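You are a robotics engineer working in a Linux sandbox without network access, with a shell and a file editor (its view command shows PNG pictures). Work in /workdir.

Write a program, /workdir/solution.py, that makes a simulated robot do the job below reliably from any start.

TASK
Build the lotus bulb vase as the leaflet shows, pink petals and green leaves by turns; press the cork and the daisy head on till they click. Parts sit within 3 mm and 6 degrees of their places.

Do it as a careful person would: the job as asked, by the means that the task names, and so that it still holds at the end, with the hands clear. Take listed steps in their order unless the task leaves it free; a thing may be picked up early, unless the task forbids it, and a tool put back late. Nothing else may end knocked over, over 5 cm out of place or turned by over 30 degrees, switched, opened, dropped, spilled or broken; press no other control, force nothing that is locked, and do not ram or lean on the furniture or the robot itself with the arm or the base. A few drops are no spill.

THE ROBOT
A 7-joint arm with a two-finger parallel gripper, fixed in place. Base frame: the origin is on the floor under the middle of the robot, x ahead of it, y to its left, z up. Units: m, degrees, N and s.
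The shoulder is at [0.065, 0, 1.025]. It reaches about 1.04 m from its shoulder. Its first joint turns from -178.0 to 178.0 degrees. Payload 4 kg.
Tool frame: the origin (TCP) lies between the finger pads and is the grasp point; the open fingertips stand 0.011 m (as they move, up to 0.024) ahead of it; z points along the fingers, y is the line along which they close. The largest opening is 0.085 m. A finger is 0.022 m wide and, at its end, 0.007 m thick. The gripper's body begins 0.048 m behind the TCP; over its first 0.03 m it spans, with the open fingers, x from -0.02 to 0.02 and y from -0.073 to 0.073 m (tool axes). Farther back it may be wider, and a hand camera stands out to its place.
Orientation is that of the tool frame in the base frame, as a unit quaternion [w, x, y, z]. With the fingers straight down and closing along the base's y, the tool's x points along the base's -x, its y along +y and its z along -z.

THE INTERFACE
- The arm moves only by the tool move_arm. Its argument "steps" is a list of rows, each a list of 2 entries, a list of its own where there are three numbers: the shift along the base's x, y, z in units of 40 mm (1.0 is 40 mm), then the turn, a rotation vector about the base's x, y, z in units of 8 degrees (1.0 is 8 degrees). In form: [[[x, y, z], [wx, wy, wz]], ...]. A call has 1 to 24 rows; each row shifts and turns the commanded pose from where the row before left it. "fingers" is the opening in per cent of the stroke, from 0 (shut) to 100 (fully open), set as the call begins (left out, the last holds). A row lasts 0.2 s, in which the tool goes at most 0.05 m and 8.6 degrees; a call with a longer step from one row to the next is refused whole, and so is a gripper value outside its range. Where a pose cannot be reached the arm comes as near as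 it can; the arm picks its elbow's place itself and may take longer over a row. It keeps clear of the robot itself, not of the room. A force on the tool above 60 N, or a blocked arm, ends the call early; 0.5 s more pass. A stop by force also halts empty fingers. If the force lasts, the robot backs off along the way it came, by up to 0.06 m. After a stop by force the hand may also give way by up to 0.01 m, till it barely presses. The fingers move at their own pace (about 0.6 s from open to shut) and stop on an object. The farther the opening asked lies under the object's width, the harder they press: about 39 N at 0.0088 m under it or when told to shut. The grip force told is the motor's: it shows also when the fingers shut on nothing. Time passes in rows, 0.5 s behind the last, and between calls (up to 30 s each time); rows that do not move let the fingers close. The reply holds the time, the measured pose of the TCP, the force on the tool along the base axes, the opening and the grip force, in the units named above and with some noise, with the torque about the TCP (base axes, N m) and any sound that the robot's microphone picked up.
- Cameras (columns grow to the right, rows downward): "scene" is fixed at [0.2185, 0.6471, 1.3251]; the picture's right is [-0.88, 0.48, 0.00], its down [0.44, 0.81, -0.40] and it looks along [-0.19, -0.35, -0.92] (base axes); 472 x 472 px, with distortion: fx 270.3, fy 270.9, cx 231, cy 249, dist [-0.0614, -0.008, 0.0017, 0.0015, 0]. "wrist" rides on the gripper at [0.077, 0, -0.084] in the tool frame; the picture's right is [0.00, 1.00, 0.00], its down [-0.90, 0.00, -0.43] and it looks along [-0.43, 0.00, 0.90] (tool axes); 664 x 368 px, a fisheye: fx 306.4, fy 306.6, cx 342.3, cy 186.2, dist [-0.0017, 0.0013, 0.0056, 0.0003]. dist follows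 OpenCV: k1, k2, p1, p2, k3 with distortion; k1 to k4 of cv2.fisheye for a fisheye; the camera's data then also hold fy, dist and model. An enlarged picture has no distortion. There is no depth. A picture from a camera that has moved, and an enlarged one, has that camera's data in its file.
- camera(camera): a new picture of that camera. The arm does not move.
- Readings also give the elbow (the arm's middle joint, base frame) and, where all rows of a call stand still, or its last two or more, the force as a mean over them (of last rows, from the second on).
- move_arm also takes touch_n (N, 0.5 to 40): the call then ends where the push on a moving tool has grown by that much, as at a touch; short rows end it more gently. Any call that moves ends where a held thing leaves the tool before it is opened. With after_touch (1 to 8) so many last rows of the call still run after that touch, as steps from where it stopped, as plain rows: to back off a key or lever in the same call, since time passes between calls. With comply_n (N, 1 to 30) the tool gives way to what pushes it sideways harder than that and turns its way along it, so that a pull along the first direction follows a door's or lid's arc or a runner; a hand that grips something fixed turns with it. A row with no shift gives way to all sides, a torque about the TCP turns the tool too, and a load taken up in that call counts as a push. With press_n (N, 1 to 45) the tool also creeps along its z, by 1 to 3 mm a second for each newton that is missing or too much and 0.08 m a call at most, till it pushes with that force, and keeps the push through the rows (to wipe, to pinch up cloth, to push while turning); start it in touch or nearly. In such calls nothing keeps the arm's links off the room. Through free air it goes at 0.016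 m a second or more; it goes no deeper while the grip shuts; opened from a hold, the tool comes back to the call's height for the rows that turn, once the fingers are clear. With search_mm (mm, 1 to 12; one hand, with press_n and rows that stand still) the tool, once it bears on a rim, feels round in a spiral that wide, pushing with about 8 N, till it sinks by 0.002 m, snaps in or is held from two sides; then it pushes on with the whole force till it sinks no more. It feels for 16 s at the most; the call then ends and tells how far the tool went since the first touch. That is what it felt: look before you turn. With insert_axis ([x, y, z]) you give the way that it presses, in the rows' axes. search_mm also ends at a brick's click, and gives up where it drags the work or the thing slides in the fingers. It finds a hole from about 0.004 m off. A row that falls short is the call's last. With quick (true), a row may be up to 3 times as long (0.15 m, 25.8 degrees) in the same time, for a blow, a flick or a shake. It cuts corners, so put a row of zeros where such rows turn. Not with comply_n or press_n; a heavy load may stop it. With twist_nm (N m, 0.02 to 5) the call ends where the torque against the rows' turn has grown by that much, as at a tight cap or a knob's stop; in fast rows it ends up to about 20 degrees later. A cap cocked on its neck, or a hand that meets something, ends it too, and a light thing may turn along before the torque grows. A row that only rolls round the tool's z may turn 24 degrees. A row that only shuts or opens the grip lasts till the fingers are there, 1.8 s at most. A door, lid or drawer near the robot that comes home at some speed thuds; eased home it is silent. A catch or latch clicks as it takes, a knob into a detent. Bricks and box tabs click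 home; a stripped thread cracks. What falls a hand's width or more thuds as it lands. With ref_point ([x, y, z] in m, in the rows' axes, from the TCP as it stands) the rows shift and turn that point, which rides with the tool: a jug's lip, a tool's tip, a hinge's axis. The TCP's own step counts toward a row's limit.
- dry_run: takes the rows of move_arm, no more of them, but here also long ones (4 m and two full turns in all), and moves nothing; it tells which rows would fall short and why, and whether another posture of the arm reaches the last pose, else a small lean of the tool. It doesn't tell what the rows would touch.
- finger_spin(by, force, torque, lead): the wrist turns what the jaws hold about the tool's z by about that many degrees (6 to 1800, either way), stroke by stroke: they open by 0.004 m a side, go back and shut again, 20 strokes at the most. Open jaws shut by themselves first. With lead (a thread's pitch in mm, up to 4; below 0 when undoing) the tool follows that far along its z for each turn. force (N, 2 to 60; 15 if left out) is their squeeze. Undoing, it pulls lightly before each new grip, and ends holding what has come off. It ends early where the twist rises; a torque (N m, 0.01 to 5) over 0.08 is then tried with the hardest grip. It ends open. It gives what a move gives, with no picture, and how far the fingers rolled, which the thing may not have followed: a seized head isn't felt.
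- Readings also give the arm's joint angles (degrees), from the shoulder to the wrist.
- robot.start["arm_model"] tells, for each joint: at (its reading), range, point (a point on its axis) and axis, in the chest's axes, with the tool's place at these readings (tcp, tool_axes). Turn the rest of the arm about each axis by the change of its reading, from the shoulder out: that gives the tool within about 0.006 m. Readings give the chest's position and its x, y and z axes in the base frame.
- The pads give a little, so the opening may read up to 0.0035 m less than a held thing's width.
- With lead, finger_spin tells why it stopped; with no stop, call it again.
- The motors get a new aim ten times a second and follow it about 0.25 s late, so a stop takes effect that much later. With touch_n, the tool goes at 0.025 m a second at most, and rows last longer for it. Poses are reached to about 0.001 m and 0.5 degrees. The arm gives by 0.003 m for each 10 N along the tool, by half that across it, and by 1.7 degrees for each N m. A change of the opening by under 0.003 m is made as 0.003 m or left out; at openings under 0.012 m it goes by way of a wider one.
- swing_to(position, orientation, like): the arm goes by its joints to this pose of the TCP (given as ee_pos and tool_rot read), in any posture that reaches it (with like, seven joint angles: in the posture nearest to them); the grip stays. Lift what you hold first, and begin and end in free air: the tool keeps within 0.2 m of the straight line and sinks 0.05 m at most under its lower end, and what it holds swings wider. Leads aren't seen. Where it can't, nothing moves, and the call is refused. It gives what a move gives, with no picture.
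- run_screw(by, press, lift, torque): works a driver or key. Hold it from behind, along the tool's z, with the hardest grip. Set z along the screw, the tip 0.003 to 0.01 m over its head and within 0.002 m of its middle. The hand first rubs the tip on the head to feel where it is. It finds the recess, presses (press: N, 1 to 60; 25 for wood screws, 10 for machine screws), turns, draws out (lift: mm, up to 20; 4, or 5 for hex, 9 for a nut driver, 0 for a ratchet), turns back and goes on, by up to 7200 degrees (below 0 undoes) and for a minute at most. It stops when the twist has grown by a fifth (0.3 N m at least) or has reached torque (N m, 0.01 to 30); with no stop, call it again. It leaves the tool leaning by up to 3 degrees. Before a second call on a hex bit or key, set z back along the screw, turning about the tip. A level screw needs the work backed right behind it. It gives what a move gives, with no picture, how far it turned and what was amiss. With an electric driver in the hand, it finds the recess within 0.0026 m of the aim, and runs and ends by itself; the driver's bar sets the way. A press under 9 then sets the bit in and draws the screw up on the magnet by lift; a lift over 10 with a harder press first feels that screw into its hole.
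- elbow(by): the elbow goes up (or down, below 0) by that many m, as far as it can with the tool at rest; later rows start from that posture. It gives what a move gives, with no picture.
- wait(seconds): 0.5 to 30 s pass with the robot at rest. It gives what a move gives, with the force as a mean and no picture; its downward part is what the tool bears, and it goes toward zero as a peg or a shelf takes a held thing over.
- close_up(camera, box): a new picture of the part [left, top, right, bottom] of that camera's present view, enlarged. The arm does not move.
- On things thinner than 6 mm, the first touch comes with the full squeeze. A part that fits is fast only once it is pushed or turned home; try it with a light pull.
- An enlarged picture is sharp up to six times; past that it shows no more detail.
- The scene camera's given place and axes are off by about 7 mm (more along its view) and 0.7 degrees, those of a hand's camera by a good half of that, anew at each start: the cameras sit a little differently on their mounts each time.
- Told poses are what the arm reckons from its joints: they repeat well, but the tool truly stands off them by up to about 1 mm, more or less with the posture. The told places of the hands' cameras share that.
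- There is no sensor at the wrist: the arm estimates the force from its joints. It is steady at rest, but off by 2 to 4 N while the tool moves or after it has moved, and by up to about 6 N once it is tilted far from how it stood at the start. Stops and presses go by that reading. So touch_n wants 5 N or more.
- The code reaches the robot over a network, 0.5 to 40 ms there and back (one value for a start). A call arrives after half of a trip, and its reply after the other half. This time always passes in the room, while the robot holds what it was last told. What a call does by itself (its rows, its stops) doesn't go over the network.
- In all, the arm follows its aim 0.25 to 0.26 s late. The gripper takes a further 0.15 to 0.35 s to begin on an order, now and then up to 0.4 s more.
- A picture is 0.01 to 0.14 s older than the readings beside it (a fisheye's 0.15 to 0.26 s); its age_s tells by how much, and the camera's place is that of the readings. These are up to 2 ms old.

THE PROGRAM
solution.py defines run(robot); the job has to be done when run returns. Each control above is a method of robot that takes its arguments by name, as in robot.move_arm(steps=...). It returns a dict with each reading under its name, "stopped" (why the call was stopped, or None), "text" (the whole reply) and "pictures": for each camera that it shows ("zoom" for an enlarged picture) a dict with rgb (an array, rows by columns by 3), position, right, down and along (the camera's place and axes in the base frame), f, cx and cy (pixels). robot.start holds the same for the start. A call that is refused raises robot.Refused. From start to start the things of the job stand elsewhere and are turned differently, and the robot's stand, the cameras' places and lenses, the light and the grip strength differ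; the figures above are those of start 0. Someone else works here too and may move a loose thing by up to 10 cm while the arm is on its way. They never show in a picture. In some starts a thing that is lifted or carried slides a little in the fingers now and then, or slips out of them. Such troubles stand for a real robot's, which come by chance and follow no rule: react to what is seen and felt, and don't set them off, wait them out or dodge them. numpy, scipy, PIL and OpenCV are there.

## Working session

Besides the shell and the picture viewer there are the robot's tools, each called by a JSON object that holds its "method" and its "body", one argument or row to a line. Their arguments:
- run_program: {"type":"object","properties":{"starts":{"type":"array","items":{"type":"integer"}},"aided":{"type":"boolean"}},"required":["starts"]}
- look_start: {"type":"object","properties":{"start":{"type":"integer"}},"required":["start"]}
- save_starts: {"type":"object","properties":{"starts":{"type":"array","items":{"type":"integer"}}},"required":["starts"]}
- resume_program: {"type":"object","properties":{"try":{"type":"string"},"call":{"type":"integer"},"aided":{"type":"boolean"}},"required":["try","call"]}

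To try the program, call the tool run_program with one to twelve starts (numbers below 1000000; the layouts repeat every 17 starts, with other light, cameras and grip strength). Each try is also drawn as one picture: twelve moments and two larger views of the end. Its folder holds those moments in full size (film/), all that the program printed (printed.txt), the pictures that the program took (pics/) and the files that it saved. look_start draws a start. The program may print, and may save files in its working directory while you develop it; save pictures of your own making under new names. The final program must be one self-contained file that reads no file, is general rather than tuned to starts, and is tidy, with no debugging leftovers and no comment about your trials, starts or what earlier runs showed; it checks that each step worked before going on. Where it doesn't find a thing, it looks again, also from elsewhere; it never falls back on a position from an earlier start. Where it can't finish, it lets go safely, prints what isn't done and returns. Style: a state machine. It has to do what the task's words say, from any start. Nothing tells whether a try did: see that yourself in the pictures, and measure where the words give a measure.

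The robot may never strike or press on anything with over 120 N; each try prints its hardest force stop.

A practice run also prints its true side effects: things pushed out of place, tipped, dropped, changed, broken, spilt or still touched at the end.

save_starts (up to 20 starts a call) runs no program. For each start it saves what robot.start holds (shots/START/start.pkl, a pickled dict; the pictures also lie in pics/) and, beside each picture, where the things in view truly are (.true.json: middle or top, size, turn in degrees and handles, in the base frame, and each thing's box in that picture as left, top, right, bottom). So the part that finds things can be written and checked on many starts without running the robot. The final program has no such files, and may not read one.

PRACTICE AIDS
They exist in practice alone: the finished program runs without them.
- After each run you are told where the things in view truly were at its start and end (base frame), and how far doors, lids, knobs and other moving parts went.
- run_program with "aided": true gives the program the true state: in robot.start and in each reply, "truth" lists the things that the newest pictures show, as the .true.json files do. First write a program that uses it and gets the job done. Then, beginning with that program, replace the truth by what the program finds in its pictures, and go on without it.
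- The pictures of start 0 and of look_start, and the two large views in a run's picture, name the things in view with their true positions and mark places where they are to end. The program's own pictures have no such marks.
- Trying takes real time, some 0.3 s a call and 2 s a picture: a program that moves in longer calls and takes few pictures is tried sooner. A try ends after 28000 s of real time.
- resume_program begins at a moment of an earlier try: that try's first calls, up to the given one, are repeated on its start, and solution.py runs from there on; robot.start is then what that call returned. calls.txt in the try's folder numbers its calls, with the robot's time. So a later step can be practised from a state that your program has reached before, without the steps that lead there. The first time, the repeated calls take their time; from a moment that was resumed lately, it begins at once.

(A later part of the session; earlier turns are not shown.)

```bash
cd /workdir && cat src/55_finder.py src/60_planner.py
```

```text
# ------------------------------------------------------------------------------------ finding

Sighting = namedtuple("Sighting", "merit pose")


def likeness(rgb, white, colour):
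    """From 0 to 1, how well each pixel lies in a colour's ranges."""
    red, green, blue = np.moveaxis(np.log((rgb + 6) / (white + 6)), -1, 0)
    margins = [np.minimum(value - low, high - value) / softness
               for value, (low, high), softness in zip((red - green, green - blue, green), colour, (0.04, 0.06, 0.2))]
    return np.clip(0.5 + np.min(margins, 0), 0, 1).astype(np.float32)


class Map:
    """Pictures laid out on a level plane, seen from above; rows run along the base's y."""

    def __init__(self, shots, middle, half, step):
        self.step = step
        offsets = np.arange(-half, half, step)
        self.points = middle + np.stack([*np.meshgrid(offsets, offsets), np.zeros((len(offsets),) * 2)], -1)
        weights, total = 1e-6, 0.0
        for shot in shots:
            pixels = shot.project(self.points)
            weight = shot.sample(pixels, shot.unhidden()) * (0.3 / length(self.points - shot.eye)) ** 6
            weights, total = weights + weight, total + weight[..., None] * shot.sample(pixels)
        self.seen = (weights > 2e-6).astype(np.float32)
        self.rgb = (total / weights[..., None]).astype(np.float32)

    def stencil(self, half):
        offsets = np.arange(-int(half / self.step), int(half / self.step) + 1) * self.step
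        return np.stack([*np.meshgrid(offsets, offsets), np.zeros((len(offsets),) * 2)], -1)

    @staticmethod
    def mean(image, weights):
        return cv2.filter2D(image, -1, (weights / np.abs(weights).sum()).astype(np.float32), borderType=cv2.BORDER_CONSTANT)

    def best_stamp(self, image, patches, yaws, allowed=1.0):
        """Where a set of rectangles (x0, x1, y0, y1, sign) matches an image best."""
        signed, best = (2 * image - 1) * self.seen, Sighting(-np.inf, None)
        stencil = self.stencil(np.abs(patches)[:, :4].max() * 1.45)
        for yaw in yaws:
            x, y, _ = np.moveaxis(stencil @ turn(UP, yaw), -1, 0)
            inside = [(x > x0) & (x < x1) & (y > y0) & (y < y1) for x0, x1, y0, y1, _ in patches]
            merit = allowed * self.mean(signed, sum(patch[4] * mask / mask.sum() for patch, mask in zip(patches, inside)))
            if merit.max() > best.merit:
                best = Sighting(merit.max(), yawed(yaw, self.points.reshape(-1, 3)[merit.argmax()]))
        return best


def spot_disc(shot, middle, half, heights):
    """The place that looks most like eight dark slots on an even face."""
    best = Sighting(0.0, None)
    for height in heights:
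        above = Map([shot], np.r_[middle[:2], height], half, 2 * MM)
        dark, stencil = darkness(above.rgb), above.stencil(Disc.RADIUS)
        off = np.abs(length(stencil) - Disc.SLOT_RADIUS)
        ring, face = np.exp(-0.5 * (off / (1.5 * MM)) ** 2), (off > 6 * MM) & (off < 20 * MM)
        wave = [above.mean(dark, ring * part(np.radians(8 * azimuth(stencil)))) for part in (np.cos, np.sin)]
        rough = np.sqrt(np.maximum(above.mean(dark ** 2, face) - above.mean(dark, face) ** 2, 0))
        merit = np.hypot(*wave) / (rough + 0.1) * (above.mean(above.seen, face) > 0.9)
        at = np.unravel_index(merit.argmax(), merit.shape)
        if merit[at] > best.merit:
            best = Sighting(merit[at], yawed(np.degrees(np.arctan2(wave[1][at], wave[0][at])) / 8, above.points[at]))
    return best


def spot_boards(shots, scene, white):
    above = Map(shots, origin(scene.disc.pose) + (Board.THICKNESS * MM - Disc.THICKNESS) * UP, 0.6, 4 * MM)
    wood, allowed = likeness(above.rgb, white, PALE_WOOD), 1.0
    patches = [(-0.12, 0.12, -0.12, 0.12, 4), (-0.15, -0.13, -0.12, 0.12, -1), (0.13, 0.15, -0.12, 0.12, -1),
               (-0.12, 0.12, -0.15, -0.13, -1), (-0.12, 0.12, 0.13, 0.15, -1)]
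    found = []
    for _ in scene.boards:
        rough = above.best_stamp(wood, patches, range(0, 90, 3), allowed).pose
        allowed = allowed * (length(above.points - origin(rough)) > 0.22)
        guesses = [shifted(rough @ yawed(yaw), -Board.THICKNESS * MM * UP) for yaw in range(0, 360, 90)]
        found.append([max((fit(board.shape, guess, shots, (8, 8, 0.1, 0.01, 0.01, 3), reaches=(12, 8, 4, 2, 1))[::-1]
                           for guess in guesses), key=first) for board in scene.boards])
    straight, crossed = (found[0][0], found[1][1]), (found[1][0], found[0][1])
    return [Sighting(*result) for result in max(straight, crossed, key=lambda pair: pair[0][0] + pair[1][0])]


def spot_leaflet(shots, scene, white, shoulder):
    """The leaflet stands behind the disc and faces the robot."""
    middle = origin(scene.disc.pose) - Disc.THICKNESS * UP
    above = Map(shots, middle, 0.6, 4 * MM)
    away, half = azimuth(middle - shoulder), Leaflet.WIDTH / 2
    patches = [(-half, half, 0, 0.03, 3), (-half, half, -0.02, 0, -3),
               (-half - 0.03, -half, -0.01, 0.015, -1), (half, half + 0.03, -0.01, 0.015, -1)]
    rough = above.best_stamp(likeness(above.rgb, white, WHITE), patches, away - 90 + np.arange(-45, 46, 2.5),
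                             (above.points - middle) @ heading(away) > 0)
    pose, support = fit(scene.leaflet.shape, rough.pose, shots, (10, 10, 0.1, 0.01, 0.01, 2), reaches=(12, 8, 4, 2, 1))
    return Sighting(rough.merit, pose)


class Sketch:
    """A shot reduced to what the search for parts needs: colours, and the directions of its edges."""
    PIXELS_PER_METRE = 2000

    def __init__(self, shot, scene, white, height=None):
        self.shot, self.scene = shot, scene
        self.scale = shot.scale(shot.at_height(shot.size / 2, height or scene.table + 0.025))
        self.shrink = min(1.0, self.PIXELS_PER_METRE / self.scale)
        self.rgb = cv2.resize(shot.image, None, fx=self.shrink, fy=self.shrink, interpolation=cv2.INTER_AREA)
        dx, dy = (cv2.Sobel(np.log(self.rgb + 25), -1, *order) / 8 for order in ((1, 0), (0, 1)))
        tensor = np.stack([(dx * dx - dy * dy).sum(2), (2 * dx * dy).sum(2), (dx * dx + dy * dy).sum(2)], -1)
        self.grain = cv2.GaussianBlur(tensor[..., :2] / (tensor[..., 2:] + 0.002), (0, 0), 1.3)
        self.colour = lru_cache(None)(lambda colour: likeness(self.rgb, white, colour))

    def read(self, image, pixels):
        return self.shot.sample((pixels + 0.5) * self.shrink - 0.5, image)

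    def seeds(self, shape):
        """Pixels round which the shape's first colour gathers, as a ring or as a patch."""
        inner, outer, share = shape.patch
        distance = length(np.moveaxis(np.mgrid[-75:76, -75:76], 0, -1)) / (self.shrink * self.scale * MM)
        colour = self.colour(shape.marks[0][0])
        gathered = Map.mean(colour, (distance >= inner) * (distance < outer) * (1 - 0.5 * (distance / outer) ** 2))
        if inner:
            gathered -= Map.mean(colour, distance < 0.5 * inner)
        spacing = int(2 * max(outer, 12) * MM * self.shrink * self.scale)
        peaks = np.argwhere((gathered == ndimage.maximum_filter(gathered, spacing)) & (gathered > share))
        peaks = peaks[np.argsort(-gathered[tuple(peaks.T)])][:10]
        return (peaks[:, ::-1] + 0.5) / self.shrink - 0.5

    def merits(self, shape, pose, floor, shifts=np.zeros((1, 2)), screen=None):
        """How well the shape's outline and colours match the picture, for each shift of it in pixels."""
        shot = self.shot
        eye = place(inverse(pose), shot.eye)
        points, tangents, _ = shape.outline(eye)
        points, tangents = place(pose, points), tangents @ pose[:3, :3].T
        some = np.nonzero(points[:, 2] > floor - MM)[0][::1 + len(points) // 80 * (len(shifts) > 1)]
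        pixels = shot.project(points[some])
        shown = shot.sample(pixels, shot.unhidden())
        if screen is not None:
            shown = shown * ~screen(points[some], shot.eye)
        tx, ty = unit(shot.project(points[some] + 1e-4 * tangents[some]) - pixels).T
        expected = np.stack([ty * ty - tx * tx, -2 * tx * ty], 1) * shown[:, None]
        edges = np.einsum("spk,pk->s", self.read(self.grain, pixels + shifts[:, None]), expected)
        colours = np.mean([self.read(self.colour(colour), shot.project(place(pose, marks)) + shifts[:, None]).mean(1)
                           for colour, marks in shape.marks_from(eye)], 0)
        return edges / max(shown.sum(), (0.85 if screen is None else 0.25) * len(shown), 1) + 0.3 * colours

    def posed(self, shape, rotation, pixel, floor, sunk):
        """The shape resting at this level, with the middle of its first marks behind a pixel."""
        balls = place_balls(frame(rotation), shape.balls)
        middle = rotation @ shape.marks[0][1].mean(0)
        height = floor - sunk * MM - (balls[:, 2] - balls[:, 3]).min() + middle[2]
        return frame(rotation, self.shot.at_height(pixel, height) - middle)

    def scan(self, shape, rest, pixel, yaws, reach):
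        """The best merit, yaw and pixel for one way of resting."""
        tilt, twist, sunk = rest
        floor = self.scene.table + (Board.HOLDER if sunk else Board.THICKNESS) * MM
        spread = np.arange(-reach, reach + 0.1, 1.2) * MM * self.scale
        shifts, results = np.stack(np.meshgrid(spread, spread), -1).reshape(-1, 2), []
        for yaw in yaws:
            pose = self.posed(shape, resting(yaw, tilt, twist), pixel, floor, sunk)
            merits = self.merits(shape.above(sunk), pose, floor, shifts)
            results.append((merits.max(), yaw, pixel + shifts[merits.argmax()], rest))
        return max(results, key=first)

    def recognise(self, shape, pixel, screen):
        """The resting pose near a seed that explains the picture best."""
        square = azimuth(self.scene.boards[0].pose[:3, 0]) + np.array([0, 180])
        scans = [self.scan(shape, rest, pixel, square if rest[2] else np.arange(0, 360, 12) if rest[0] % 180 else shape.spins, 12)
                 for rest in shape.rests]
        sightings = [Sighting(0.0, None)]
        for merit, yaw, at, rest in scans:
            if merit < max(max(scans, key=first)[0] - 0.2, 0.3):
                continue
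            _, yaw, at, (tilt, twist, sunk) = self.scan(shape, rest, at, [yaw] if rest[2] else yaw + np.arange(-9, 10, 3), 3.6)
            rotation = resting(yaw, tilt, twist)
            balls = place_balls(self.posed(shape, rotation, at, self.scene.table, 0), shape.balls)
            low = balls[balls[:, 2] - balls[:, 3] < self.scene.table + 4 * MM, :3]
            for floor in np.unique(self.scene.floor(low[:, None] + core(8, 0)).round(4)):
                if sunk and floor < self.scene.table + 16 * MM:
                    continue
                guess, lean = self.posed(shape, rotation, at, floor, sunk), 2.0 if sunk else 0.7
                about = level(guess) if sunk else frame(origin=place(guess, shape.marks[0][1].mean(0)))
                pose, _ = fit(shape.above(sunk), guess, [self.shot], (3, 3, 0.4, lean, lean, 8), about, screen, (3, 2, 1, 0.5))
                sightings.append(Sighting(self.merits(shape.above(sunk), pose, floor)[0], pose))
        return max(sightings, key=first)

    def sightings(self, part, near=None, within=0.03):
        """Things in the picture that look like this part and are not some other known thing."""
        shot, scene = self.shot, self.scene
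        screen, found = scene.screen(part), []
        for pixel in self.seeds(part.shape):
            ray = shot.ray(pixel)
            path = shot.eye + ray * np.linspace(0, (scene.table - shot.eye[2]) / min(ray[2], -0.2), 200)[:, None]
            if (near is None or length(path - near).min() < within) and not scene.claims(path, part):
                found.append(self.recognise(part.shape, pixel, screen))
        return [sighting for sighting in found if sighting.pose is not None]


def stick_poses(sketches, part, middle):
    """Poses along the long axis of the space in which all pictures show a stick's colour."""
    scene, colour = sketches[0].scene, part.shape.marks[0][0]
    points = np.r_[middle[:2], scene.table] + 2.5 * MM * np.moveaxis(np.mgrid[-32:32, -32:32, :48], 0, -1)
    filled = np.mean([sketch.read(sketch.colour(colour), sketch.shot.project(points)) for sketch in sketches], 0) > 0.75
    filled &= points[..., 2] > scene.floor(points) - 2 * MM
    for other in scene.known([part]):
        if other.shape in (part.shape, BULB):
            balls = other.balls()
            filled[filled] = (length(points[filled][:, None] - balls[:, :3]) - balls[:, 3]).min(1) > 6 * MM
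    lumps = ndimage.label(filled, np.ones((3, 3, 3)))[0]
    if filled.sum() < 20:
        return []
    lump = points[lumps == np.bincount(lumps[filled]).argmax()]
    way, poses = np.linalg.eigh(np.cov(lump.T, bias=True))[1][:, -1], []
    for axis, roll, slide in product((way, -way), (0, 45, 90, 135), (0, -7 * MM, 7 * MM)):
        rotation = resting(azimuth(axis), between(axis, UP), roll)
        poses.append(frame(rotation, lump.mean(0) + slide * axis - rotation @ part.shape.marks[0][1].mean(0)))
    return poses


# ----------------------------------------------------------------------------------- planner

class Berth(namedtuple("Berth", "base local entry spare seat")):
    """A place for a part: on which thing and where on it, how far the part slides in, how far short it may be
    let go, and which of its seats in the vase this is (None for a stopover on the way there)."""

    @property
    def pose(self):
        return self.base.pose @ self.local

    @property
    def way_out(self):
        return axis_of(self.pose) if self.entry else UP


Plan = namedtuple("Plan", "grip opening hand berth release")


class Planner:
    """Chooses grips, viewpoints and paths that the arm reaches and that keep clear of everything."""
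    BACK_OFF, HEADROOM, LET_GO = 0.045, 0.16, 6 * MM
    TURNS = [hand_turn(yaw, tipped(towards, lean)) for yaw in range(0, 360, 30)
             for towards, lean in [(0, 0), *product(range(0, 360, 45), (12, 24, 36))]]

    def __init__(self, arm, camera, scene):
        self.arm, self.camera, self.scene = arm, camera, scene
        self.failed = []

    def effort(self, hands, openings, skip=(), margin=8 * MM, least=0.6 * MM):
        """How awkward each hand pose is; infinite where it is out of reach or touches something."""
        ease = self.arm.ease(hands)
        corners = hand_dots(openings[0])[::3]
        usable = (ease > 0) & ((hands[:, 2, :3] @ corners.T).min(1) + hands[:, 2, 3] > self.scene.table)
        cost = np.full(len(hands), np.inf)
        if usable.any():
            gaps = np.min([self.scene.gaps(hands[usable], opening, skip) for opening in openings], 0)
            cost[usable] = (np.clip(1 - ease[usable] / 20, 0, 1) ** 2 + (np.clip(1 - gaps / margin, 0, 1) ** 2).sum(1) +
                            np.where(gaps.min(1) < least, np.inf, 0))
        for hand in self.failed:
            cost += (length(origin(hands) - origin(hand)) < 0.05) & ((hands[:, :3, :3] * hand[:3, :3]).sum((1, 2)) > 2.95)
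        return cost

    def holds(self, part, grips, pose, room):
        """For each grip of a part at this pose, opened by `room`: the least effort, and the hand's pose that has it."""
        turned = np.array([pose @ yawed(angle) for angle in part.shape.turns if angle % 15 == 0])
        hands = turned @ np.array([grip.hand for grip in grips])[:, None]
        costs = np.abs(self.arm.posture(hands)[4] - self.arm.joints[6]) / 1000 + (np.maximum(lean_of(hands) - 35, 0) / 25) ** 2
        costs[self.arm.ease(hands @ frame(origin=-self.BACK_OFF * UP)) < 0] = np.inf
        for width in {grip.width for grip in grips}:
            some = np.isfinite(costs) & [[grip.width == width] for grip in grips]
            costs[some] += self.effort(hands[some], (width + room, width), (part,))
        return costs.min(1), hands[np.arange(len(grips)), costs.argmin(1)]

    def plan(self, part, seats, stopovers, hold=None):
        """How to take a part to one of its seats, or to one of the `stopovers()` from which it can be taken there.

        `hold` is the grip in which it already is, if any.
        """
        grips = part.shape.grips + (hold,) * (hold is not None)
        own = np.array([np.inf if grip is hold else grip.cost for grip in grips])
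        take, hands, room = np.where(np.isinf(own), 0, np.inf), [None] * len(grips), 0.0
        for room in (14 * MM, 8 * MM, 4 * MM) * (hold is None):
            take, hands = self.holds(part, grips, part.pose, room)
            take += own
            if np.isfinite(take.min()):
                break

        def place_in(berth):
            return self.holds(part, grips, shifted(berth.pose, berth.spare * berth.way_out), self.LET_GO)

        berths, places = list(seats), [place_in(berth) for berth in seats]
        costs = np.array([cost for cost, _ in places]).reshape(-1, len(grips))
        if not seats or (take + costs).min() > (own + costs).min() + 4.5:
            berths += stopovers()
            places += [place_in(berth) for berth in berths[len(seats):]]
            costs = np.array([cost for cost, _ in places])
        onward = np.array([np.inf if seats and berth.seat is None else 0.0 for berth in berths])
        for _ in range(2):
            finish = (costs + onward[:, None]).min(0)
            onward = np.minimum(onward, 1 + (costs + own + finish).min(1))
        total = take + costs + onward[:, None]
        if not np.isfinite(total.min()):
            raise OutOfGrasp(f"there is no way to move the {part.name}")
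        to, by = np.unravel_index(total.argmin(), total.shape)
        room = min(room, 6 * MM) if grips[by].sink.any() else room
        return Plan(grips[by], min(grips[by].width + room, STROKE), hands[by], berths[to], places[to][1][by])

    def resting_places(self, part):
        spot, middle = self.free_spot(part), frame(origin=-part.shape.middle(frame()))
        poses = [frame(resting(yaw, tilt, twist), spot) @ middle for tilt, twist, sunk in part.shape.rests if not sunk
                 for yaw in range(0, 360, 30 if tilt % 180 else 360)]
        return [Berth(self.scene.ground, self.scene.dropped(part.shape, pose), 0, 4 * MM, None) for pose in poses]

    def stick_stands(self, part):
        """The free slots of the petal board, and the rails, across which a stick lies with room for the fingers under it."""
        (holder, rails), depth = self.scene.boards, Board.SLOT_DEPTH * MM
        middle = frame(origin=-part.shape.middle(frame()))
        return ([Berth(holder, along(mouth, -depth), depth, 0, None) for mouth in self.scene.free_mouths(holder)] +
                [Berth(rails, frame(resting(yaw, 90, 90), BRIDGE) @ middle, 0, 0, None) for yaw in (-15, 0, 15, 165, 180, 195)])

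    def free_spot(self, part):
        """The place on a board that has the most level room round it."""
        grid = np.array(list(product(np.arange(-0.1, 0.101, 0.01), np.arange(-0.11, 0.111, 0.01), [Board.THICKNESS * MM])))
        spots = np.concatenate([place(board.pose, grid) for board in self.scene.boards if board.pose is not None])
        room = np.zeros(len(spots))
        for radius in np.arange(0.005, 0.06, 0.005):
            floor = self.scene.floor(spots[:, None] + radius * heading(np.arange(0, 360, 15)))
            room[(np.abs(floor - spots[:, 2:]).max(1) < MM) & (room > radius - 0.006)] = radius
        others = np.concatenate([thing.balls() for thing in self.scene.known([part])])
        apart = (length(spots[:, None, :2] - others[:, :2]) - others[:, 3]).min(1)
        reach = length((spots - self.arm.shoulder)[:, :2])
        return spots[np.argmax(3 * np.minimum(room, apart) + np.minimum(apart, 0.1) - 0.2 * np.abs(reach - 0.52))]

    def drag(self, part):
        """Two poses of the shut hand between which its tip drags a part to where it is easier to take."""
        scene, shape, balls = self.scene, part.shape, part.balls()
        ball = balls[np.argmax(balls[:, 2] + balls[:, 3] - 0.5 * length(balls[:, :3] - shape.middle(part.pose)))]
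        hands = []
        for rotation in self.TURNS:
            dots = hand_dots(0) @ rotation.T
            hands.append(frame(rotation, ball[:3] + ball[3] * UP - dots[dots[:, 2] < dots[:, 2].min() + 0.1 * MM].mean(0)))
        costs = self.effort(np.array(hands), (0,), (part,)) + lean_of(np.array(hands)) / 10
        hands, costs = np.array(hands)[np.argsort(costs)[:24]], np.sort(costs)[:24]
        away = unit((origin(scene.disc.pose) - self.arm.shoulder) * [1, 1, 0])
        brink = min(shape.middle(part.pose) @ away, *[origin(board.pose) @ away - 0.07 for board in scene.boards])
        sunk, room = max(scene.sunk(shape, part.pose), 0), min(scene.room_for(part, part.pose), 2 * MM)
        own, best = [grip.cost for grip in shape.grips], (np.inf,)
        for way, distance in product(heading(np.arange(0, 360, 15)), (0.025, 0.05, 0.08)):
            path = [shifted(part.pose, share * distance * way) for share in np.linspace(0.125, 1, 8)]
            if shape.middle(path[-1]) @ away > brink and all(
                    scene.sunk(shape, pose) < sunk + MM and scene.room_for(part, pose) > room - MM for pose in path):
                take = min((self.holds(part, shape.grips, scene.laid(shape, path[-1]), 8 * MM)[0] + own).min(), 15)
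                ends = [frame(origin=share * distance * way) @ hands for share in (0.5, 1)]
                total = costs + sum(self.effort(end, (0,), (part,)) for end in ends) / 2 + take + 20 * distance
                best = min(best, (total.min(), hands[total.argmin()], ends[1][total.argmin()]), key=first)
        if np.isinf(best[0]):
            raise Setback(f"there is no way to drag the {part.name}")
        return best[1:]

    def viewpoint(self, points, distance, slant, avoid=(), skip=()):
        """A hand pose that shows the points from about `slant` degrees off the vertical, and not from where `avoid` are."""
        point, sight = points.mean(0), self.camera.mount[:3, :3] @ turn([1, 0, 0], 12) @ UP
        hands = np.array([frame(r, point - r @ (origin(self.camera.mount) + distance * sight)) for r in self.TURNS])
        eyes = origin(hands @ self.camera.mount)
        cost = self.effort(hands, (STROKE,), margin=0.02, least=0.012) + ((between(eyes - point, UP) - slant) / 15) ** 2
        cost += np.abs(self.arm.posture(hands)[4] - self.arm.joints[6]) / 200 + lean_of(hands) / 60
        for eye in avoid:
            cost += 3 * np.clip(1 - between(eyes - point, eye - point) / (1.5 * slant + 10), 0, 1)
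        if np.isinf(cost.min()):
            raise Setback("there is no place to look from")
        screen = self.scene.screen(*skip)
        return hands[min(np.argsort(cost)[:60], key=lambda index: cost[index] + 5 * screen(points, eyes[index]).mean())]

    def sweep(self, start, end):
        """Closely spaced hand poses on an arc round the shoulder, with the last joint staying in its range."""
        ends = [origin(pose) - self.arm.shoulder for pose in (start, end)]
        bearings = azimuth(ends[0]) + np.array([0, wrap(azimuth(ends[1]) - azimuth(ends[0]))])
        rolls = [self.arm.posture(pose)[4] for pose in (start, end)]
        yaws = [bearing + roll + wrap(hand_yaw(pose) - bearing - roll) for pose, bearing, roll in zip((start, end), bearings, rolls)]
        count = int(max(gap(start, end)[0] / 0.011, (abs(yaws[1] - yaws[0]) + between(axis_of(start), axis_of(end))) / 2.2)) + 2
        table = np.array([[length(e[:2]), e[2], bearing, yaw, *-axis_of(pose)]
                          for e, bearing, yaw, pose in zip(ends, bearings, yaws, (start, end))])
        return np.array([frame(hand_turn(row[3], unit(row[4:])), self.arm.shoulder + row[0] * heading(row[2]) + row[1] * UP)
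                         for row in np.linspace(*table, count)])

    def climbs(self, pose, height):
        """Ways from a pose up to a height: straight, drawn towards the shoulder, and with less lean."""
        inward = unit((self.arm.shoulder - origin(pose)) * [1, 1, 0])
        for pull, upright in ((0, 0), (0, 0.8), (0.7, 0), (0.35, 3)):
            rotation = hand_turn(hand_yaw(pose), unit(upright * UP - axis_of(pose)))
            yield self.sweep(pose, frame(rotation, origin(pose) + max(height - pose[2, 3], 0) * (UP + pull * inward)))

    def route(self, start, goal, margin, skip, load):
        """A clear way up, across and down, as a list of legs; a load is kept low and an empty hand high."""
        ends = np.array([start, goal])
        needed = np.minimum(self.scene.gaps(ends, self.arm.opening, skip, load).min(0) - 0.7 * MM, margin)
        lowest = self.scene.table + (0 if len(load) or gap(start, goal)[0] < 0.04 else self.HEADROOM)

        def clear(leg):
            return (self.arm.ease(leg).min() > min(self.arm.ease(ends).min(), 0) - 3 and
                    (self.scene.gaps(leg, self.arm.opening, skip, load) > needed).all())

        for height in max(origin(ends)[:, 2].min(), lowest) + np.arange(0, 0.3, 0.025):
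            for up, down in product(*[filter(clear, self.climbs(pose, height)) for pose in ends]):
                across = self.sweep(up[-1], down[-1])
                if clear(across):
                    return [up, across, down[::-1]]
        return []

    def way_to(self, goal, skip, load):
        """Hand poses through free air, if need be by way of a high, upright one or with less room to spare."""
        arm = self.arm
        bearing = azimuth(origin(arm.aim) + origin(goal) - 2 * arm.shoulder)
        home = frame(hand_turn(bearing), (arm.shoulder + 0.5 * heading(bearing)) * [1, 1, 0] + (self.scene.table + 0.3) * UP)
        for margin, stops in product((12 * MM, 4 * MM), ([arm.aim, goal], [arm.aim, home, goal])):
            routes = [self.route(a, b, margin, skip, load) for a, b in zip(stops, stops[1:])]
            if all(routes):
                return [pose for leg in chain(*routes) for pose in leg[::-3][::-1] if gap(leg[0], pose) > (1e-6, 1e-3)] + [goal]
        return None

    def travel(self, goal, skip=(), load=np.zeros((0, 4))):
        arm, way = self.arm, self.way_to(goal, skip, load)
        arrived = way is not None and arm.follow(way)
        if arrived:
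            arm.raise_elbow()
            if gap(arm.pose, goal)[0] > 3 * MM or gap(arm.pose, goal)[1] > 2:
                arm.follow([goal], step=0.01)
        if not arrived or gap(arm.pose, goal)[0] > 4 * MM or gap(arm.pose, goal)[1] > 3:
            self.failed.append(goal)
            raise Setback(f"the hand did not get where it should ({arm.stopped or 'no way there'})")
```

```bash
cd /workdir && cat src/65_lookout.py
```

```text
# ----------------------------------------------------------------------------------- lookout

class Match(namedtuple("Match", "merit support pose")):
    """A fitted pose, how well colours and edges agree with it roughly, and the share of its outline that is met exactly."""

    @property
    def score(self):
        return self.merit + 0.5 * self.support


class Lookout:
    """Takes the camera about to find things, and keeps the scene up to date."""
    SURE, LIKELY, FAINT = 0.72, 0.55, 0.42  # merits
    FOUND, PRESENT = 0.7, 0.55  # scores, of a part that is searched for and of one that is expected

    def __init__(self, planner):
        self.planner, self.arm, self.camera, self.scene = planner, planner.arm, planner.camera, planner.scene
        self.white = None

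    def perch(self, bearing):
        """A high pose of the hand that overlooks the table."""
        return frame(hand_turn(bearing, tipped(bearing + 180, 30)), self.arm.shoulder + 0.47 * heading(bearing) + 0.095 * UP)

    def overview(self, bearing):
        self.planner.travel(self.perch(bearing))
        self.arm.rest()
        return self.camera.wide()

    def view(self, points, radius, distance, slant, avoid=(), skip=()):
        points = np.reshape(points, (-1, 3))
        self.planner.travel(self.planner.viewpoint(points, distance, slant, avoid, skip))
        self.arm.rest()
        return self.camera.zoom(points.mean(0), radius)

    def find_disc(self):
        """Sweeps the table until the disc shows; returns the overview that has it."""
        heights = self.arm.shoulder[2] - np.arange(0.16, 0.34, 0.015)
        for bearing in (45, 15, 75, -15, 105):
            wide = self.overview(bearing)
            pose = self.disc_in(wide, self.arm.shoulder + 0.58 * heading(bearing), heights, 0.03)
            if pose is not None:
                self.set_disc(pose)
                self.white = np.median(wide.sample(wide.project(place(pose, circle(35 * MM, 0, 5 * MM)[0]))), 0)
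                return wide
        raise Setback("the disc is nowhere to be seen")

    def disc_in(self, wide, around, heights, leeway):
        """The disc's pose, if it shows in an overview just taken, with its top within `leeway` of one of the heights."""
        rough = spot_disc(wide, around, 0.32, heights).pose
        if rough is None:
            return None
        close = self.camera.zoom(origin(rough), 0.11)
        merit, pose = spot_disc(close, origin(rough), 0.13, rough[2, 3] + np.arange(-leeway, leeway + MM, 0.006))
        if merit < 1.3:
            return None
        return fit(DISC, pose, [close], (5, 5, 0.1 + leeway / 4 / MM, 0.01, 0.01, 3), reaches=(5, 3, 1.5, 1))[0]

    def set_disc(self, pose):
        self.scene.disc.pose, self.scene.table = pose, pose[2, 3] - Disc.THICKNESS

    def find_fixtures(self, overviews):
        scene = self.scene
        scene.leaflet.pose = spot_leaflet(overviews, scene, self.white, self.arm.shoulder).pose
        for board, sighting in zip(scene.boards, spot_boards(overviews, scene, self.white)):
            board.pose = sighting.pose

    def calibrate(self):
        """Looks at the disc from all round, which tells where the camera sits and where the disc is.

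        The farthest slot becomes the first, a petal's, since the hand has more room to lean with a petal.
        """
        disc, shots, sightings = self.scene.disc, [], []
        for _ in range(5):
            shot = self.view(origin(disc.pose), 0.09, 0.25, 33, [shot.eye for shot in shots], (disc,))
            merit, rough = spot_disc(shot, origin(disc.pose), 0.11, disc.pose[2, 3] + np.arange(-0.012, 0.013, 0.006))
            if merit < 1.3:
                raise Setback("the disc is not where it was")
            shots.append(shot)
            sightings.append(fit(DISC, DISC.twin(rough, disc.pose), [shot], (5, 5, 6, 3, 3, 3), reaches=(4, 3, 1.5, 0.5, 0.3))[0])
        pose = self.camera.calibrate(shots, sightings)
        self.set_disc(DISC.twin(pose, yawed(azimuth(origin(pose) - self.arm.shoulder))))

    def survey(self):
        scene = self.scene
        overviews = [self.find_disc()]
        bearing = azimuth(origin(scene.disc.pose) - self.arm.shoulder)
        overviews += [self.overview(bearing + aside) for aside in (22, -25)]
        self.find_fixtures(overviews)
        self.calibrate()
        self.find_fixtures(overviews)
        sticks, trimmings = (board.pose for board in scene.boards)
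        shots = [self.view(place(sticks, 0.03 * UP), 0.15, 0.36, 25)]
        shots.append(self.view(place(sticks, 0.03 * UP), 0.15, 0.36, 25, [shots[0].eye]))
        shots += [self.view(place(trimmings, [x, y, 0.01]), 0.15, 0.36, 15)
                  for x, y in ((-0.08, -0.08), (0.08, -0.08), (0.08, 0.14), (-0.08, 0.14))]
        self.enter(shots)

    def enter(self, shots):
        """Gives the parts that have no place the best sightings in these pictures."""
        scene = self.scene
        sketches = [Sketch(shot, scene, self.white) for shot in shots]
        for large in (True, False):
            missing = {part.shape: part for part in scene.parts if part.pose is None and (part.shape is BULB) == large}
            found = [(merit, shape, pose) for shape, part in missing.items() for sketch in sketches
                     for merit, pose in sketch.sightings(part) if merit > self.SURE]
            for _, shape, pose in sorted(found, key=first, reverse=True):
                taken = any(length(shape.middle(pose) - other.shape.middle(other.pose)) < 0.012
                            for other in scene.parts if other.pose is not None)
                unplaced = [part for part in scene.parts if part.shape is shape and part.pose is None]
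                if unplaced and not taken:
                    unplaced[0].pose = pose

    def search(self, part, guesses):
        """Looks for a part where it is guessed to be, and then ever farther over the table."""
        around = part.shape.middle(guesses[0]) if guesses else origin(self.scene.disc.pose)
        studied = np.zeros((0, 3))
        for lead in chain([guesses] if guesses else [], self.leads(part, around)):
            middle = part.shape.middle(lead[0])
            if (length(studied - middle) > 0.025).all():
                studied = np.r_[studied, [middle]]
                if self.study(part, lead):
                    if length(part.shape.middle(part.pose) - middle) > 0.02:
                        self.study(part, [part.pose])
                    return
        raise Lost(f"the {part.name} is nowhere to be seen")

    def leads(self, part, around):
        """Sweeps the table outwards from a point, and yields what looks somewhat like the part."""
        scene = self.scene
        grid = np.r_[around[:2], scene.table + 0.015] + 0.17 * np.array(list(product(range(-4, 5), range(-4, 5), [0])))
        reach = length((grid - self.arm.shoulder)[:, :2])
        spots = grid[(reach > 0.28) & (reach < 0.95) & (length(grid - origin(scene.disc.pose)) < 0.55)]
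        visits = sorted(product(spots, (15, 32)), key=lambda visit: length(visit[0] - around) + visit[1] / 100)
        for spot, slant in visits[:40]:
            with suppress(Setback):
                sketch = Sketch(self.view(spot, 0.14, 0.34, slant), scene, self.white)
                yield from ([pose] for merit, pose in sorted(sketch.sightings(part), key=first)[:-3:-1] if merit > self.FAINT)

    def study(self, part, guesses):
        """Looks at a spot from three sides, and fits the part there however it may lie or lean."""
        scene, shape = self.scene, part.shape
        middle, points, shots = shape.middle(guesses[0]), place(guesses[0], shape.balls[:, :3]), []
        for _ in range(3):
            with suppress(Setback):
                shots.append(self.view(points, 0.075, 0.25, 28, [shot.eye for shot in shots], (part,)))
        if len(shots) < 2:
            return False
        sketches = [Sketch(shot, scene, self.white) for shot in shots]
        guesses = guesses + [pose for sketch in sketches for _, pose in sketch.sightings(part, middle, 0.06)]
        if isinstance(shape, Stick):
            guesses += stick_poses(sketches, part, middle)
        best = self.match(part, shots, guesses, (4, 4, 4, 8, 8, 10), reaches=(5, 4, 3, 2, 1.5, 1, 0.7))
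        if best.score > self.FOUND:
            part.pose = scene.settled(shape, best.pose)
        return best.score > self.FOUND

    def confirm(self, part):
        """Measures a loose part anew from close by; False if it is not there."""
        middle = part.shape.middle(part.pose)
        self.arm.rest()
        shot = self.camera.zoom(middle, part.shape.extent() + 0.015)
        best = self.match(part, [shot], [part.pose], (2, 2, 0.4, 1, 1, 3), frame(origin=middle))
        if best.merit < self.SURE or best.support < 0.7:
            best = max([Sighting(best.merit + 0.05, best.pose)] + Sketch(shot, self.scene, self.white).sightings(part, middle), key=first)
        if best.merit > self.LIKELY:
            part.pose = self.scene.settled(part.shape, best.pose)
        return best.merit > self.LIKELY

    def measure(self, part, guesses, slack):
        """Fits a part from where the hand is."""
        shot = self.camera.zoom(part.shape.middle(guesses[0]), part.shape.extent() + 0.008)
        return self.match(part, [shot], guesses, slack)

    def measure_base(self, base, point):
        """Fits the disc by its free slots, or a board by its edges and then its slots; either may have been nudged."""
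        screen, mouths = self.scene.screen(base), self.scene.free_mouths(base)
        shot = self.camera.zoom(point, 0.07 if base is self.scene.disc else 0.11)
        best = Sighting(1.0, base.pose)

        def search(shape, steps, slack, reaches):
            found = Sighting(0.0, best.pose)
            for x, y in sorted(product(steps, repeat=2), key=length):
                pose, support = fit(shape, shifted(best.pose, [x * MM, y * MM, 0]), [shot], slack, screen=screen, reaches=reaches)
                found = Sighting(support, pose) if support > found.merit + 0.05 else found
                if found.merit > 0.8:
                    break
            return found

        if base is not self.scene.disc:
            best = search(base.shape, (-8, 0, 8), (5, 5, 0.1, 0.01, 0.01, 2), (6, 4, 2, 1))
        if mouths and len(shot.outline(Slots(mouths), best.pose, screen)[0]) >= 15:
            steps = range(-12, 13, 4) if base is self.scene.disc else [0]
            best = search(Slots(mouths), steps, (2, 2, 0.3, 0.1, 0.1, 1), (3, 2, 1, 0.5, 0.3))
        return best

    def measure_held(self, part, held):
        """How a part sits in the fingers: as it was taken unless the pictures show that it slid or turned."""
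        arm, start = self.arm, self.arm.aim
        box = self.camera.box(part.shape.middle(arm.pose @ held), part.shape.extent() + 0.008)
        arm.follow([shifted(start, 5 * MM * (start[:3, 1] - axis_of(start)) + 5 * MM * UP)], step=4 * MM)
        echo = self.camera.enlarge(box)
        arm.follow([start], step=4 * MM)
        shot = self.camera.enlarge(box)
        shot.echoes.append(echo.image)
        best = self.match(part, [shot], [arm.pose @ held], (2, 0.4, 0.15, 1, 3, 3), arm.pose)
        if best.merit < self.SURE or best.support < 0.75:
            pivot = frame(origin=(fingertip(arm.opening) - 8 * MM) * UP)
            slides = [pivot @ frame(turn([0, 1, 0], angle), [x * MM, 0, z * MM]) @ inverse(pivot) for angle in (0, -7, 7, -15, 15)
                      for x, z in ((0, 0), (0, 4), (0, -4), (4, 0), (-4, 0), (0, 8))]
            guesses = [held @ yawed(angle) for angle in part.shape.spins] + [slide @ held for slide in slides]
            slid = self.match(part, [shot], [arm.pose @ guess for guess in guesses], (3, 0.4, 3, 1, 6, 4), arm.pose)
            best = slid if slid.score > best.score + 0.1 else best
        return best

    def match(self, part, shots, guesses, slack, about=None, reaches=(3, 2, 1, 0.5, 0.3)):
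        """Fits a part to pictures, trying one guess after another until it shows well."""
        scene = self.scene
        sketches = [Sketch(shot, scene, self.white, part.shape.middle(guesses[0])[2]) for shot in shots]
        screen, best = scene.screen(part), Match(0.0, 0.0, guesses[0])
        for guess in guesses:
            shape = scene.showing(part.shape, guess)
            pose, support = fit(shape, guess, shots, slack, about, screen, reaches)
            merit = np.mean([sketch.merits(shape, pose, scene.table, screen=screen)[0] for sketch in sketches])
            if Match(merit, support, pose).score > best.score + 0.04:
                best = Match(merit, support, pose)
            if best.merit > self.SURE and best.support > 0.8:
                break
        return best
```

```bash
cd /workdir && cat src/70_job.py
```

```text
# --------------------------------------------------------------------------------------- job

# What a part is fitted to, its seats in that thing's frame, how far it slides in, how far short of the seat it may
# be let go, how far aside it is held so that the camera sees past it, whether it clicks, and the push (N) that gets it on.
Fitting = namedtuple("Fitting", "base seats entry spare aside clicks force", defaults=[0.0, 0.0, False, 0.0])

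FITTINGS = {
    "large ring": Fitting("disc", [frame(origin=4 * MM * UP)], 8 * MM, spare=0.5 * MM),
    "bulb": Fitting("disc", [frame(origin=-2 * MM * UP)], 10 * MM),
    "small ring": Fitting("bulb", [frame(origin=79.5 * MM * UP)], 34 * MM, spare=0.7 * MM),
    "cork": Fitting("bulb", [frame(origin=100 * MM * UP)], 10 * MM, spare=MM, aside=0.015, clicks=True),
    "petal": Fitting("disc", DISC.seats[0::2], Disc.SLOT_DEPTH),
    "leaf": Fitting("disc", DISC.seats[1::2], Disc.SLOT_DEPTH),
    "stem": Fitting("cork", [frame(origin=4 * MM * UP)], 18 * MM),
    "daisy": Fitting("stem", [frame(origin=70 * MM * UP)], 8 * MM, spare=3 * MM, aside=0.03, clicks=True, force=35.0),
}


class Job:
    """The state machine.  Each state is a method that returns the next state, or None at the end.

    survey -> choose -> (locate) -> approach -> grasp -> carry -> insert -> release -> check -> (press) -> accept -> choose
    A part that can't be fitted as it lies is first taken to a stopover, and from there taken anew.
    After a setback `recover` goes on with find_disc, drag, back_out or stand_back, and with give_up when its patience is used up.
    """
    HOVER, SQUEEZE, PRESS, PATIENCE = 14 * MM, 9 * MM, 53.0, 30
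    OFFSETS = np.array(list(product(np.linspace(-3.6, 3.6, 25), repeat=2))) * MM

    def __init__(self, robot):
        self.arm = Arm(robot)
        self.camera, self.scene = Camera(self.arm), Scene(table=self.arm.pose[2, 3] - 0.2)
        self.planner = Planner(self.arm, self.camera, self.scene)
        self.lookout = Lookout(self.planner)
        self.seated, self.setbacks = {}, Counter()
        self.part = self.plan = self.held = None

    # ---- what is where

    @property
    def fitting(self):
        return FITTINGS[self.part.name]

    def waiting(self):
        return [part for part in self.scene.parts if part not in self.seated]

    def free_seats(self, name):
        fitting = FITTINGS[name]
        base = next(thing for thing in [self.scene.disc] + self.scene.parts if thing.name == fitting.base)
        taken = [berth.seat for part, berth in self.seated.items() if part.name == name]
        return [Berth(base, local, fitting.entry, fitting.spare, seat) for seat, local in enumerate(fitting.seats) if seat not in taken]

    def stopovers(self):
        return self.planner.stick_stands(self.part) if isinstance(self.part.shape, Stick) else self.planner.resting_places(self.part)

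    def nearest_seat(self, pose):
        return min(self.free_seats(self.part.name), key=lambda berth: length(origin(berth.pose) - origin(pose)))

    def in_seat(self):
        """Whether the part sits in a seat; one that has to click may still stand a little proud."""
        seat, pose = self.nearest_seat(self.part.pose).pose, self.part.pose
        distance, angle = gap(self.part.shape.twin(seat, pose), pose)
        return distance < (7 * MM if self.fitting.clicks else 3 * MM) and angle < 6.5

    @staticmethod
    def likely_poses(shape, seat):
        """The ways in which a part may sit in its seat: sticks and the stem have play, and lean."""
        if isinstance(shape, Stick):
            return [seat @ frame(turn([1, 0, 0], lean)) for lean in (-4, 4, 0)]
        if shape not in (STEM, DAISY):
            return [seat]
        foot = inverse(FITTINGS["daisy"].seats[0]) if shape is DAISY else frame()
        return [seat] + [seat @ foot @ frame(turn(heading(way), 2.5)) @ inverse(foot) for way in range(0, 360, 60)]

    def move_along(self, thing, pose):
        """Gives a thing a new pose, and with it everything that is fitted to it."""
        for part, berth in self.seated.items():
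            if berth.base is thing:
                self.move_along(part, pose @ inverse(thing.pose) @ part.pose)
        thing.pose = pose

    def sight(self, berth):
        """Measures the thing that a berth is on, and before it those that it stands on, from where the hand is."""
        scene, base = self.scene, berth.base
        if base in self.seated:
            self.sight(self.seated[base])
            if base.shape is STEM:
                guesses, slack = [base.pose] + self.likely_poses(STEM, self.seated[base].pose), (0.3, 0.3, 0.3, 2, 2, 0.1)
            else:
                guesses, slack = [base.pose], (0.5, 0.5, 0.5, 0.3, 0.3, 0.1)
            shown, _, pose = self.lookout.measure(base, guesses, slack)
        elif base is scene.ground:
            return
        else:
            shown, pose = self.lookout.measure_base(base, origin(base.pose if base is scene.disc else berth.pose))
        if shown < 0.4:
            raise (DiscMoved if base is scene.disc else Setback)(f"the {base.name} is not where it was")
        self.move_along(base, pose)

    def target(self):
        return self.part.shape.twin(self.plan.berth.pose, self.plan.release @ self.held)

    def hand_for(self, short, aside=(0, 0)):
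        """The hand's pose that holds the part this far short of its berth."""
        return shifted(self.target() @ frame(origin=[*aside, 0]), short * self.plan.berth.way_out) @ inverse(self.held)

    def offset(self):
        """Where the held part is, seen from its berth."""
        return origin(inverse(self.target()) @ self.arm.pose @ self.held)

    def holding(self):
        return self.held is not None and self.arm.opening > self.plan.grip.width - self.SQUEEZE + 2.5 * MM

    def hold_on(self):
        if not self.holding():
            raise Setback(f"the {self.part.name} slipped out")

    def replan(self, seats, stopovers):
        """Chooses anew where to take the held part."""
        self.plan = self.planner.plan(self.part, seats, stopovers, Grip(inverse(self.held), self.plan.grip.width, 0.0))

    def bring(self, hand):
        if self.holding():
            self.planner.travel(hand, (self.part,), place_balls(self.held, self.part.shape.balls))
        else:
            self.planner.travel(hand)

    # ---- states

    def survey(self):
        self.arm.raise_elbow()
        self.lookout.survey()
        return self.choose

    def choose(self):
        waiting = self.waiting()
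        if not waiting:
            return self.leave
        alike = [part for part in waiting if part.name == waiting[0].name]
        self.part = min(alike, key=lambda part: (self.setbacks[part] // 10, part.last is None, part.pose is None))
        self.arm.clicked = False
        return self.approach if self.part.pose is not None else self.locate

    def locate(self):
        part, guesses = self.part, []
        if part.last is not None:
            seat = self.nearest_seat(part.last).pose
            near = length(origin(seat) - origin(part.last)) < self.fitting.entry + 0.025
            guesses = self.likely_poses(part.shape, seat) + [part.last] if near else [part.last]
        self.lookout.search(part, guesses)
        return self.accept if self.in_seat() else self.choose

    def approach(self):
        part, planner = self.part, self.planner
        for _ in range(4):
            plan = planner.plan(part, self.free_seats(part.name), self.stopovers)
            self.arm.grip(plan.opening)
            planner.travel(along(plan.hand, -planner.BACK_OFF))
            if not self.lookout.confirm(part):
                planner.failed.append(plan.hand)
                raise Setback(f"the {part.name} is not where it was")
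            hand = part.shape.twin(part.pose, plan.hand @ inverse(plan.grip.hand)) @ plan.grip.hand
            distance, angle = gap(hand, plan.hand)
            if distance < 8 * MM and angle < 10 and np.isfinite(planner.effort(hand[None], (plan.opening,), (part,), least=-MM)[0]):
                self.plan = plan._replace(hand=hand)
                return self.grasp
        raise Setback(f"the {part.name} looks different each time")

    def grasp(self):
        arm, part, hand, grip = self.arm, self.part, self.plan.hand, self.plan.grip
        arm.follow([along(hand, -0.035), along(hand, -0.022)], step=0.01)
        arm.follow([along(hand, -3 * MM)], step=4 * MM, touch_n=7)
        if not arm.stopped:
            arm.settle(along(hand, -3 * MM), -axis_of(hand), 0.5 * MM)
            arm.follow([hand], step=1.5 * MM, touch_n=7)
        if gap(arm.pose, hand)[0] > 2 * MM:
            self.planner.failed.append(hand)
            raise Setback(f"the fingers met something on the way to the {part.name}")
        if grip.sink.any():
            arm.follow([hand @ frame(origin=grip.sink)], step=1.5 * MM)
        arm.grip(grip.width - self.SQUEEZE)
        if abs(arm.opening - grip.width + MM) > 4 * MM:
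            self.planner.failed.append(hand)
            raise Setback(f"the fingers missed the {part.name}")
        held = inverse(arm.pose) @ part.pose
        self.held = shifted(held, [0, -place(held, origin(grip.hand)[2] * UP)[1], 0])
        arm.clicked = False
        way = axis_of(part.pose) if tilt_of(part.pose) < 30 else UP
        if not arm.follow([shifted(arm.aim, 0.024 * way)], step=4 * MM):
            raise Setback(f"the {part.name} did not come along")
        return self.carry

    def carry(self):
        arm, part, berth = self.arm, self.part, self.plan.berth
        self.hold_on()
        hover = self.hand_for(berth.entry + self.HOVER)
        self.bring(shifted(hover, -self.fitting.aside * unit(hover[:3, 0] * [1, 1, 0])))
        seen = self.lookout.measure_held(part, self.held)
        self.hold_on()
        if seen.score < Lookout.PRESENT:
            raise Setback(f"the {part.name} does not show in the fingers")
        part.pose, self.held = seen.pose, inverse(arm.pose) @ seen.pose
        self.sight(berth)
        if np.isinf(self.planner.effort(self.hand_for(berth.spare)[None], (arm.opening,), (part,), least=-2.5 * MM)[0]):
            raise Setback(f"the {part.name} has turned in the fingers")
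        return self.insert if berth.entry else self.set_down

    def set_down(self):
        self.arm.follow([self.hand_for(9 * MM), self.hand_for(-MM)], step=1.5 * MM, touch_n=5)
        return self.release

    def insert(self):
        """Lowers the part into its berth; where it meets the rim, tries the likeliest spot that is left."""
        arm, berth, back = self.arm, self.plan.berth, self.plan.berth.way_out
        spread = np.array([0.6 if isinstance(self.part.shape, Stick) else 1.0, 1.0]) * MM
        chances = (1 + length(self.OFFSETS / spread) ** 2 / 4) ** -2.5
        for _ in range(14):
            aside = self.OFFSETS[chances.argmax()]
            above = self.hand_for(berth.entry + 2 * MM, aside)
            if arm.follow([shifted(above, 3.9 * MM * back), above], step=1.5 * MM, touch_n=9):
                arm.settle(above, back, 0.25 * MM, origin(self.held))
            self.hold_on()
            if arm.stopped:
                raise Setback(f"the {self.part.name} touched too early")
            self.lower(aside)
            if arm.clicked or self.offset()[2] < berth.spare + 2.5 * MM:
                return self.straighten if berth.base.shape is STEM else self.release
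            miss = (self.OFFSETS - self.offset()[:2]) * spread / MM ** 2
            chances *= 1 - 0.9 * np.exp(-length(miss / 0.65) ** 2)
            if self.offset()[2] < berth.entry - 2.3 * MM:
                chances *= np.exp(-length(miss) ** 2)
            arm.follow([shifted(arm.aim, (berth.entry + 4 * MM - self.offset()[2]) * back)], step=2 * MM)
        raise Setback(f"the {self.part.name} does not go in")

    def lower(self, aside):
        """Lowers the part until it touches, and on with a little more force while it is stuck part way in."""
        berth = self.plan.berth
        for force in (5, 6, 8):
            self.arm.follow([self.hand_for(min(berth.spare, MM) - 2.5 * MM, aside)], step=MM, touch_n=force)
            self.hold_on()
            if not berth.spare + MM < self.offset()[2] < berth.entry - 2.3 * MM:
                break
        if self.fitting.force and not self.arm.clicked:
            self.arm.push(-berth.way_out, self.fitting.force, self.offset()[2] + 4 * MM)
            self.hold_on()

    def straighten(self):
        """Stands the stem upright by the head that is now on it."""
        stem, short = self.plan.berth.base, self.offset()[2]
        stem.pose = level(stem.pose)
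        self.arm.follow([self.hand_for(short)], step=0.7 * MM)
        self.arm.follow([shifted(self.arm.aim, origin(self.hand_for(short)) - origin(self.arm.pose))], step=0.7 * MM)
        return self.release

    def release(self):
        self.let_go()
        if self.plan.berth.seat is None:
            self.part.pose = self.part.pose if self.plan.berth.entry else self.scene.laid(self.part.shape, self.part.pose)
            self.setbacks[self.part] += 1
            return self.approach if self.setbacks[self.part] <= self.PATIENCE else self.give_up
        return self.check

    def let_go(self):
        arm = self.arm
        if self.held is not None:
            self.part.pose, self.held = arm.pose @ self.held, None
        arm.grip(self.plan.grip.width + self.planner.LET_GO)
        arm.follow([along(arm.aim, -0.01)], step=4 * MM)
        arm.follow([along(arm.aim, 0.01 - self.planner.BACK_OFF)], step=0.012)

    def check(self):
        part, berth = self.part, self.nearest_seat(self.part.pose)
        self.arm.grip(self.plan.grip.width + 0.02)
        if not self.fitting.clicks:
            self.sight(berth)
        seats = self.likely_poses(part.shape, part.shape.twin(berth.pose, part.pose))
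        guesses = [along(seat, proud * MM) for proud in (0, 3, 6, 10) for seat in seats]
        seen = self.lookout.measure(part, guesses, (0.7, 0.7, 1.5, 2, 2, 3))
        part.pose = seen.pose
        if seen.score < Lookout.PRESENT or not self.in_seat():
            raise Setback(f"the {part.name} does not sit as it should")
        return self.accept

    def accept(self):
        if self.fitting.clicks and not self.arm.clicked:
            return self.press
        self.seated[self.part] = self.nearest_seat(self.part.pose)
        return self.choose

    def press(self):
        """Presses on the part's top with shut fingers."""
        arm, part, planner = self.arm, self.part, self.planner
        top = place(part.pose, part.shape.profile[-1, 1] * UP)
        hands = np.array([hand_at(hand_turn(yaw), top, fingertip(0) + 3 * MM) for yaw in range(0, 360, 15)])
        hand = hands[np.argmin(planner.effort(hands, (0,)) + np.abs(arm.posture(hands)[4] - arm.joints[6]) / 1000)]
        planner.travel(along(hand, -0.03))
        arm.grip(0)
        arm.follow([along(hand, -0.012), hand], step=4 * MM)
        arm.settle(hand, UP, 0.3 * MM, fingertip(0) * UP)
        arm.push(-UP, self.PRESS, 16 * MM)
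        arm.follow([along(hand, -planner.BACK_OFF)], step=0.01)
        if not arm.clicked:
            raise Setback(f"the {part.name} did not click")
        return self.check

    def leave(self):
        if self.scene.disc.pose is not None:
            self.lookout.overview(azimuth(origin(self.scene.disc.pose) - self.arm.shoulder))

    # ---- setbacks

    def recover(self, state, trouble):
        print(f"Setback: {trouble}")
        self.setbacks[self.part] += {Lost: 11, OutOfGrasp: 3}.get(type(trouble), 1)
        if state in (self.give_up, self.leave):
            return self.leave if state == self.give_up else None
        if self.setbacks[self.part] > self.PATIENCE:
            return self.give_up
        if self.part is None:
            return self.survey
        if isinstance(trouble, DiscMoved):
            return self.find_disc
        if isinstance(trouble, OutOfGrasp) and not self.holding():
            return self.drag
        return self.back_out if self.holding() else self.stand_back

    def find_disc(self):
        disc = self.scene.disc
        self.bring(self.lookout.perch(azimuth(origin(disc.pose) - self.arm.shoulder)))
        self.arm.rest()
        pose = self.lookout.disc_in(self.camera.wide(), origin(disc.pose), [disc.pose[2, 3]], 0.0)
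        if pose is not None:
            self.move_along(disc, DISC.twin(pose, disc.pose))
        return self.back_out if self.holding() else self.stand_back

    def drag(self):
        """Drags the part into the open with the shut fingertips."""
        arm, part = self.arm, self.part
        start, end = self.planner.drag(part)
        arm.grip(0)
        self.planner.travel(shifted(start, 0.015 * UP))
        arm.follow([shifted(start, -6 * MM * UP)], step=1.5 * MM, touch_n=5)
        pressed = shifted(arm.pose, -2.5 * MM * UP)
        arm.follow([pressed], step=1.5 * MM)
        arm.follow([shifted(pressed, origin(end) - origin(start))], step=3 * MM, touch_n=12)
        part.pose = shifted(part.pose, (origin(arm.pose) - origin(start)) * [1, 1, 0])
        arm.follow([shifted(arm.pose, 0.015 * UP)], step=4 * MM)
        return self.stand_back

    def back_out(self):
        """Draws the held part back, and chooses anew where to take it."""
        pose = self.arm.pose @ self.held
        self.arm.follow([shifted(self.arm.aim, 0.012 * (axis_of(pose) if tilt_of(pose) < 30 else UP))], step=4 * MM)
        self.planner.failed.append(self.plan.release)
        self.replan(self.free_seats(self.part.name), self.stopovers)
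        return self.carry

    def stand_back(self):
        """Takes the empty hand out of the way, to look for the part again."""
        arm, part = self.arm, self.part
        if self.held is not None:
            part.pose, self.held = self.scene.dropped(part.shape, arm.pose @ self.held), None
        arm.grip(arm.opening + 8 * MM)
        arm.follow([along(arm.aim, -0.03)], step=0.006)
        arm.grip(max(arm.opening, 0.04))
        part.forget()
        return self.locate

    def give_up(self):
        """Sets down what the hand still holds."""
        if self.holding():
            with suppress(Setback):
                self.replan([], lambda: self.planner.resting_places(self.part))
                self.bring(self.hand_for(self.HOVER))
            self.arm.follow([shifted(self.arm.aim, (self.scene.table - self.arm.aim[2, 3]) * UP)], step=3 * MM, touch_n=6)
            self.let_go()
        return self.leave


def run(robot):
    job = Job(robot)
    state = job.survey
    while state is not None:
        try:
            state = state()
        except Exception as trouble:  # whatever goes wrong, the hand has to end clear and empty
            state = job.recover(state, trouble)
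    missing = [part.name for part in job.waiting()]
    print("Not done: " + ", ".join(missing) + "." if missing else "The vase is built.")
```

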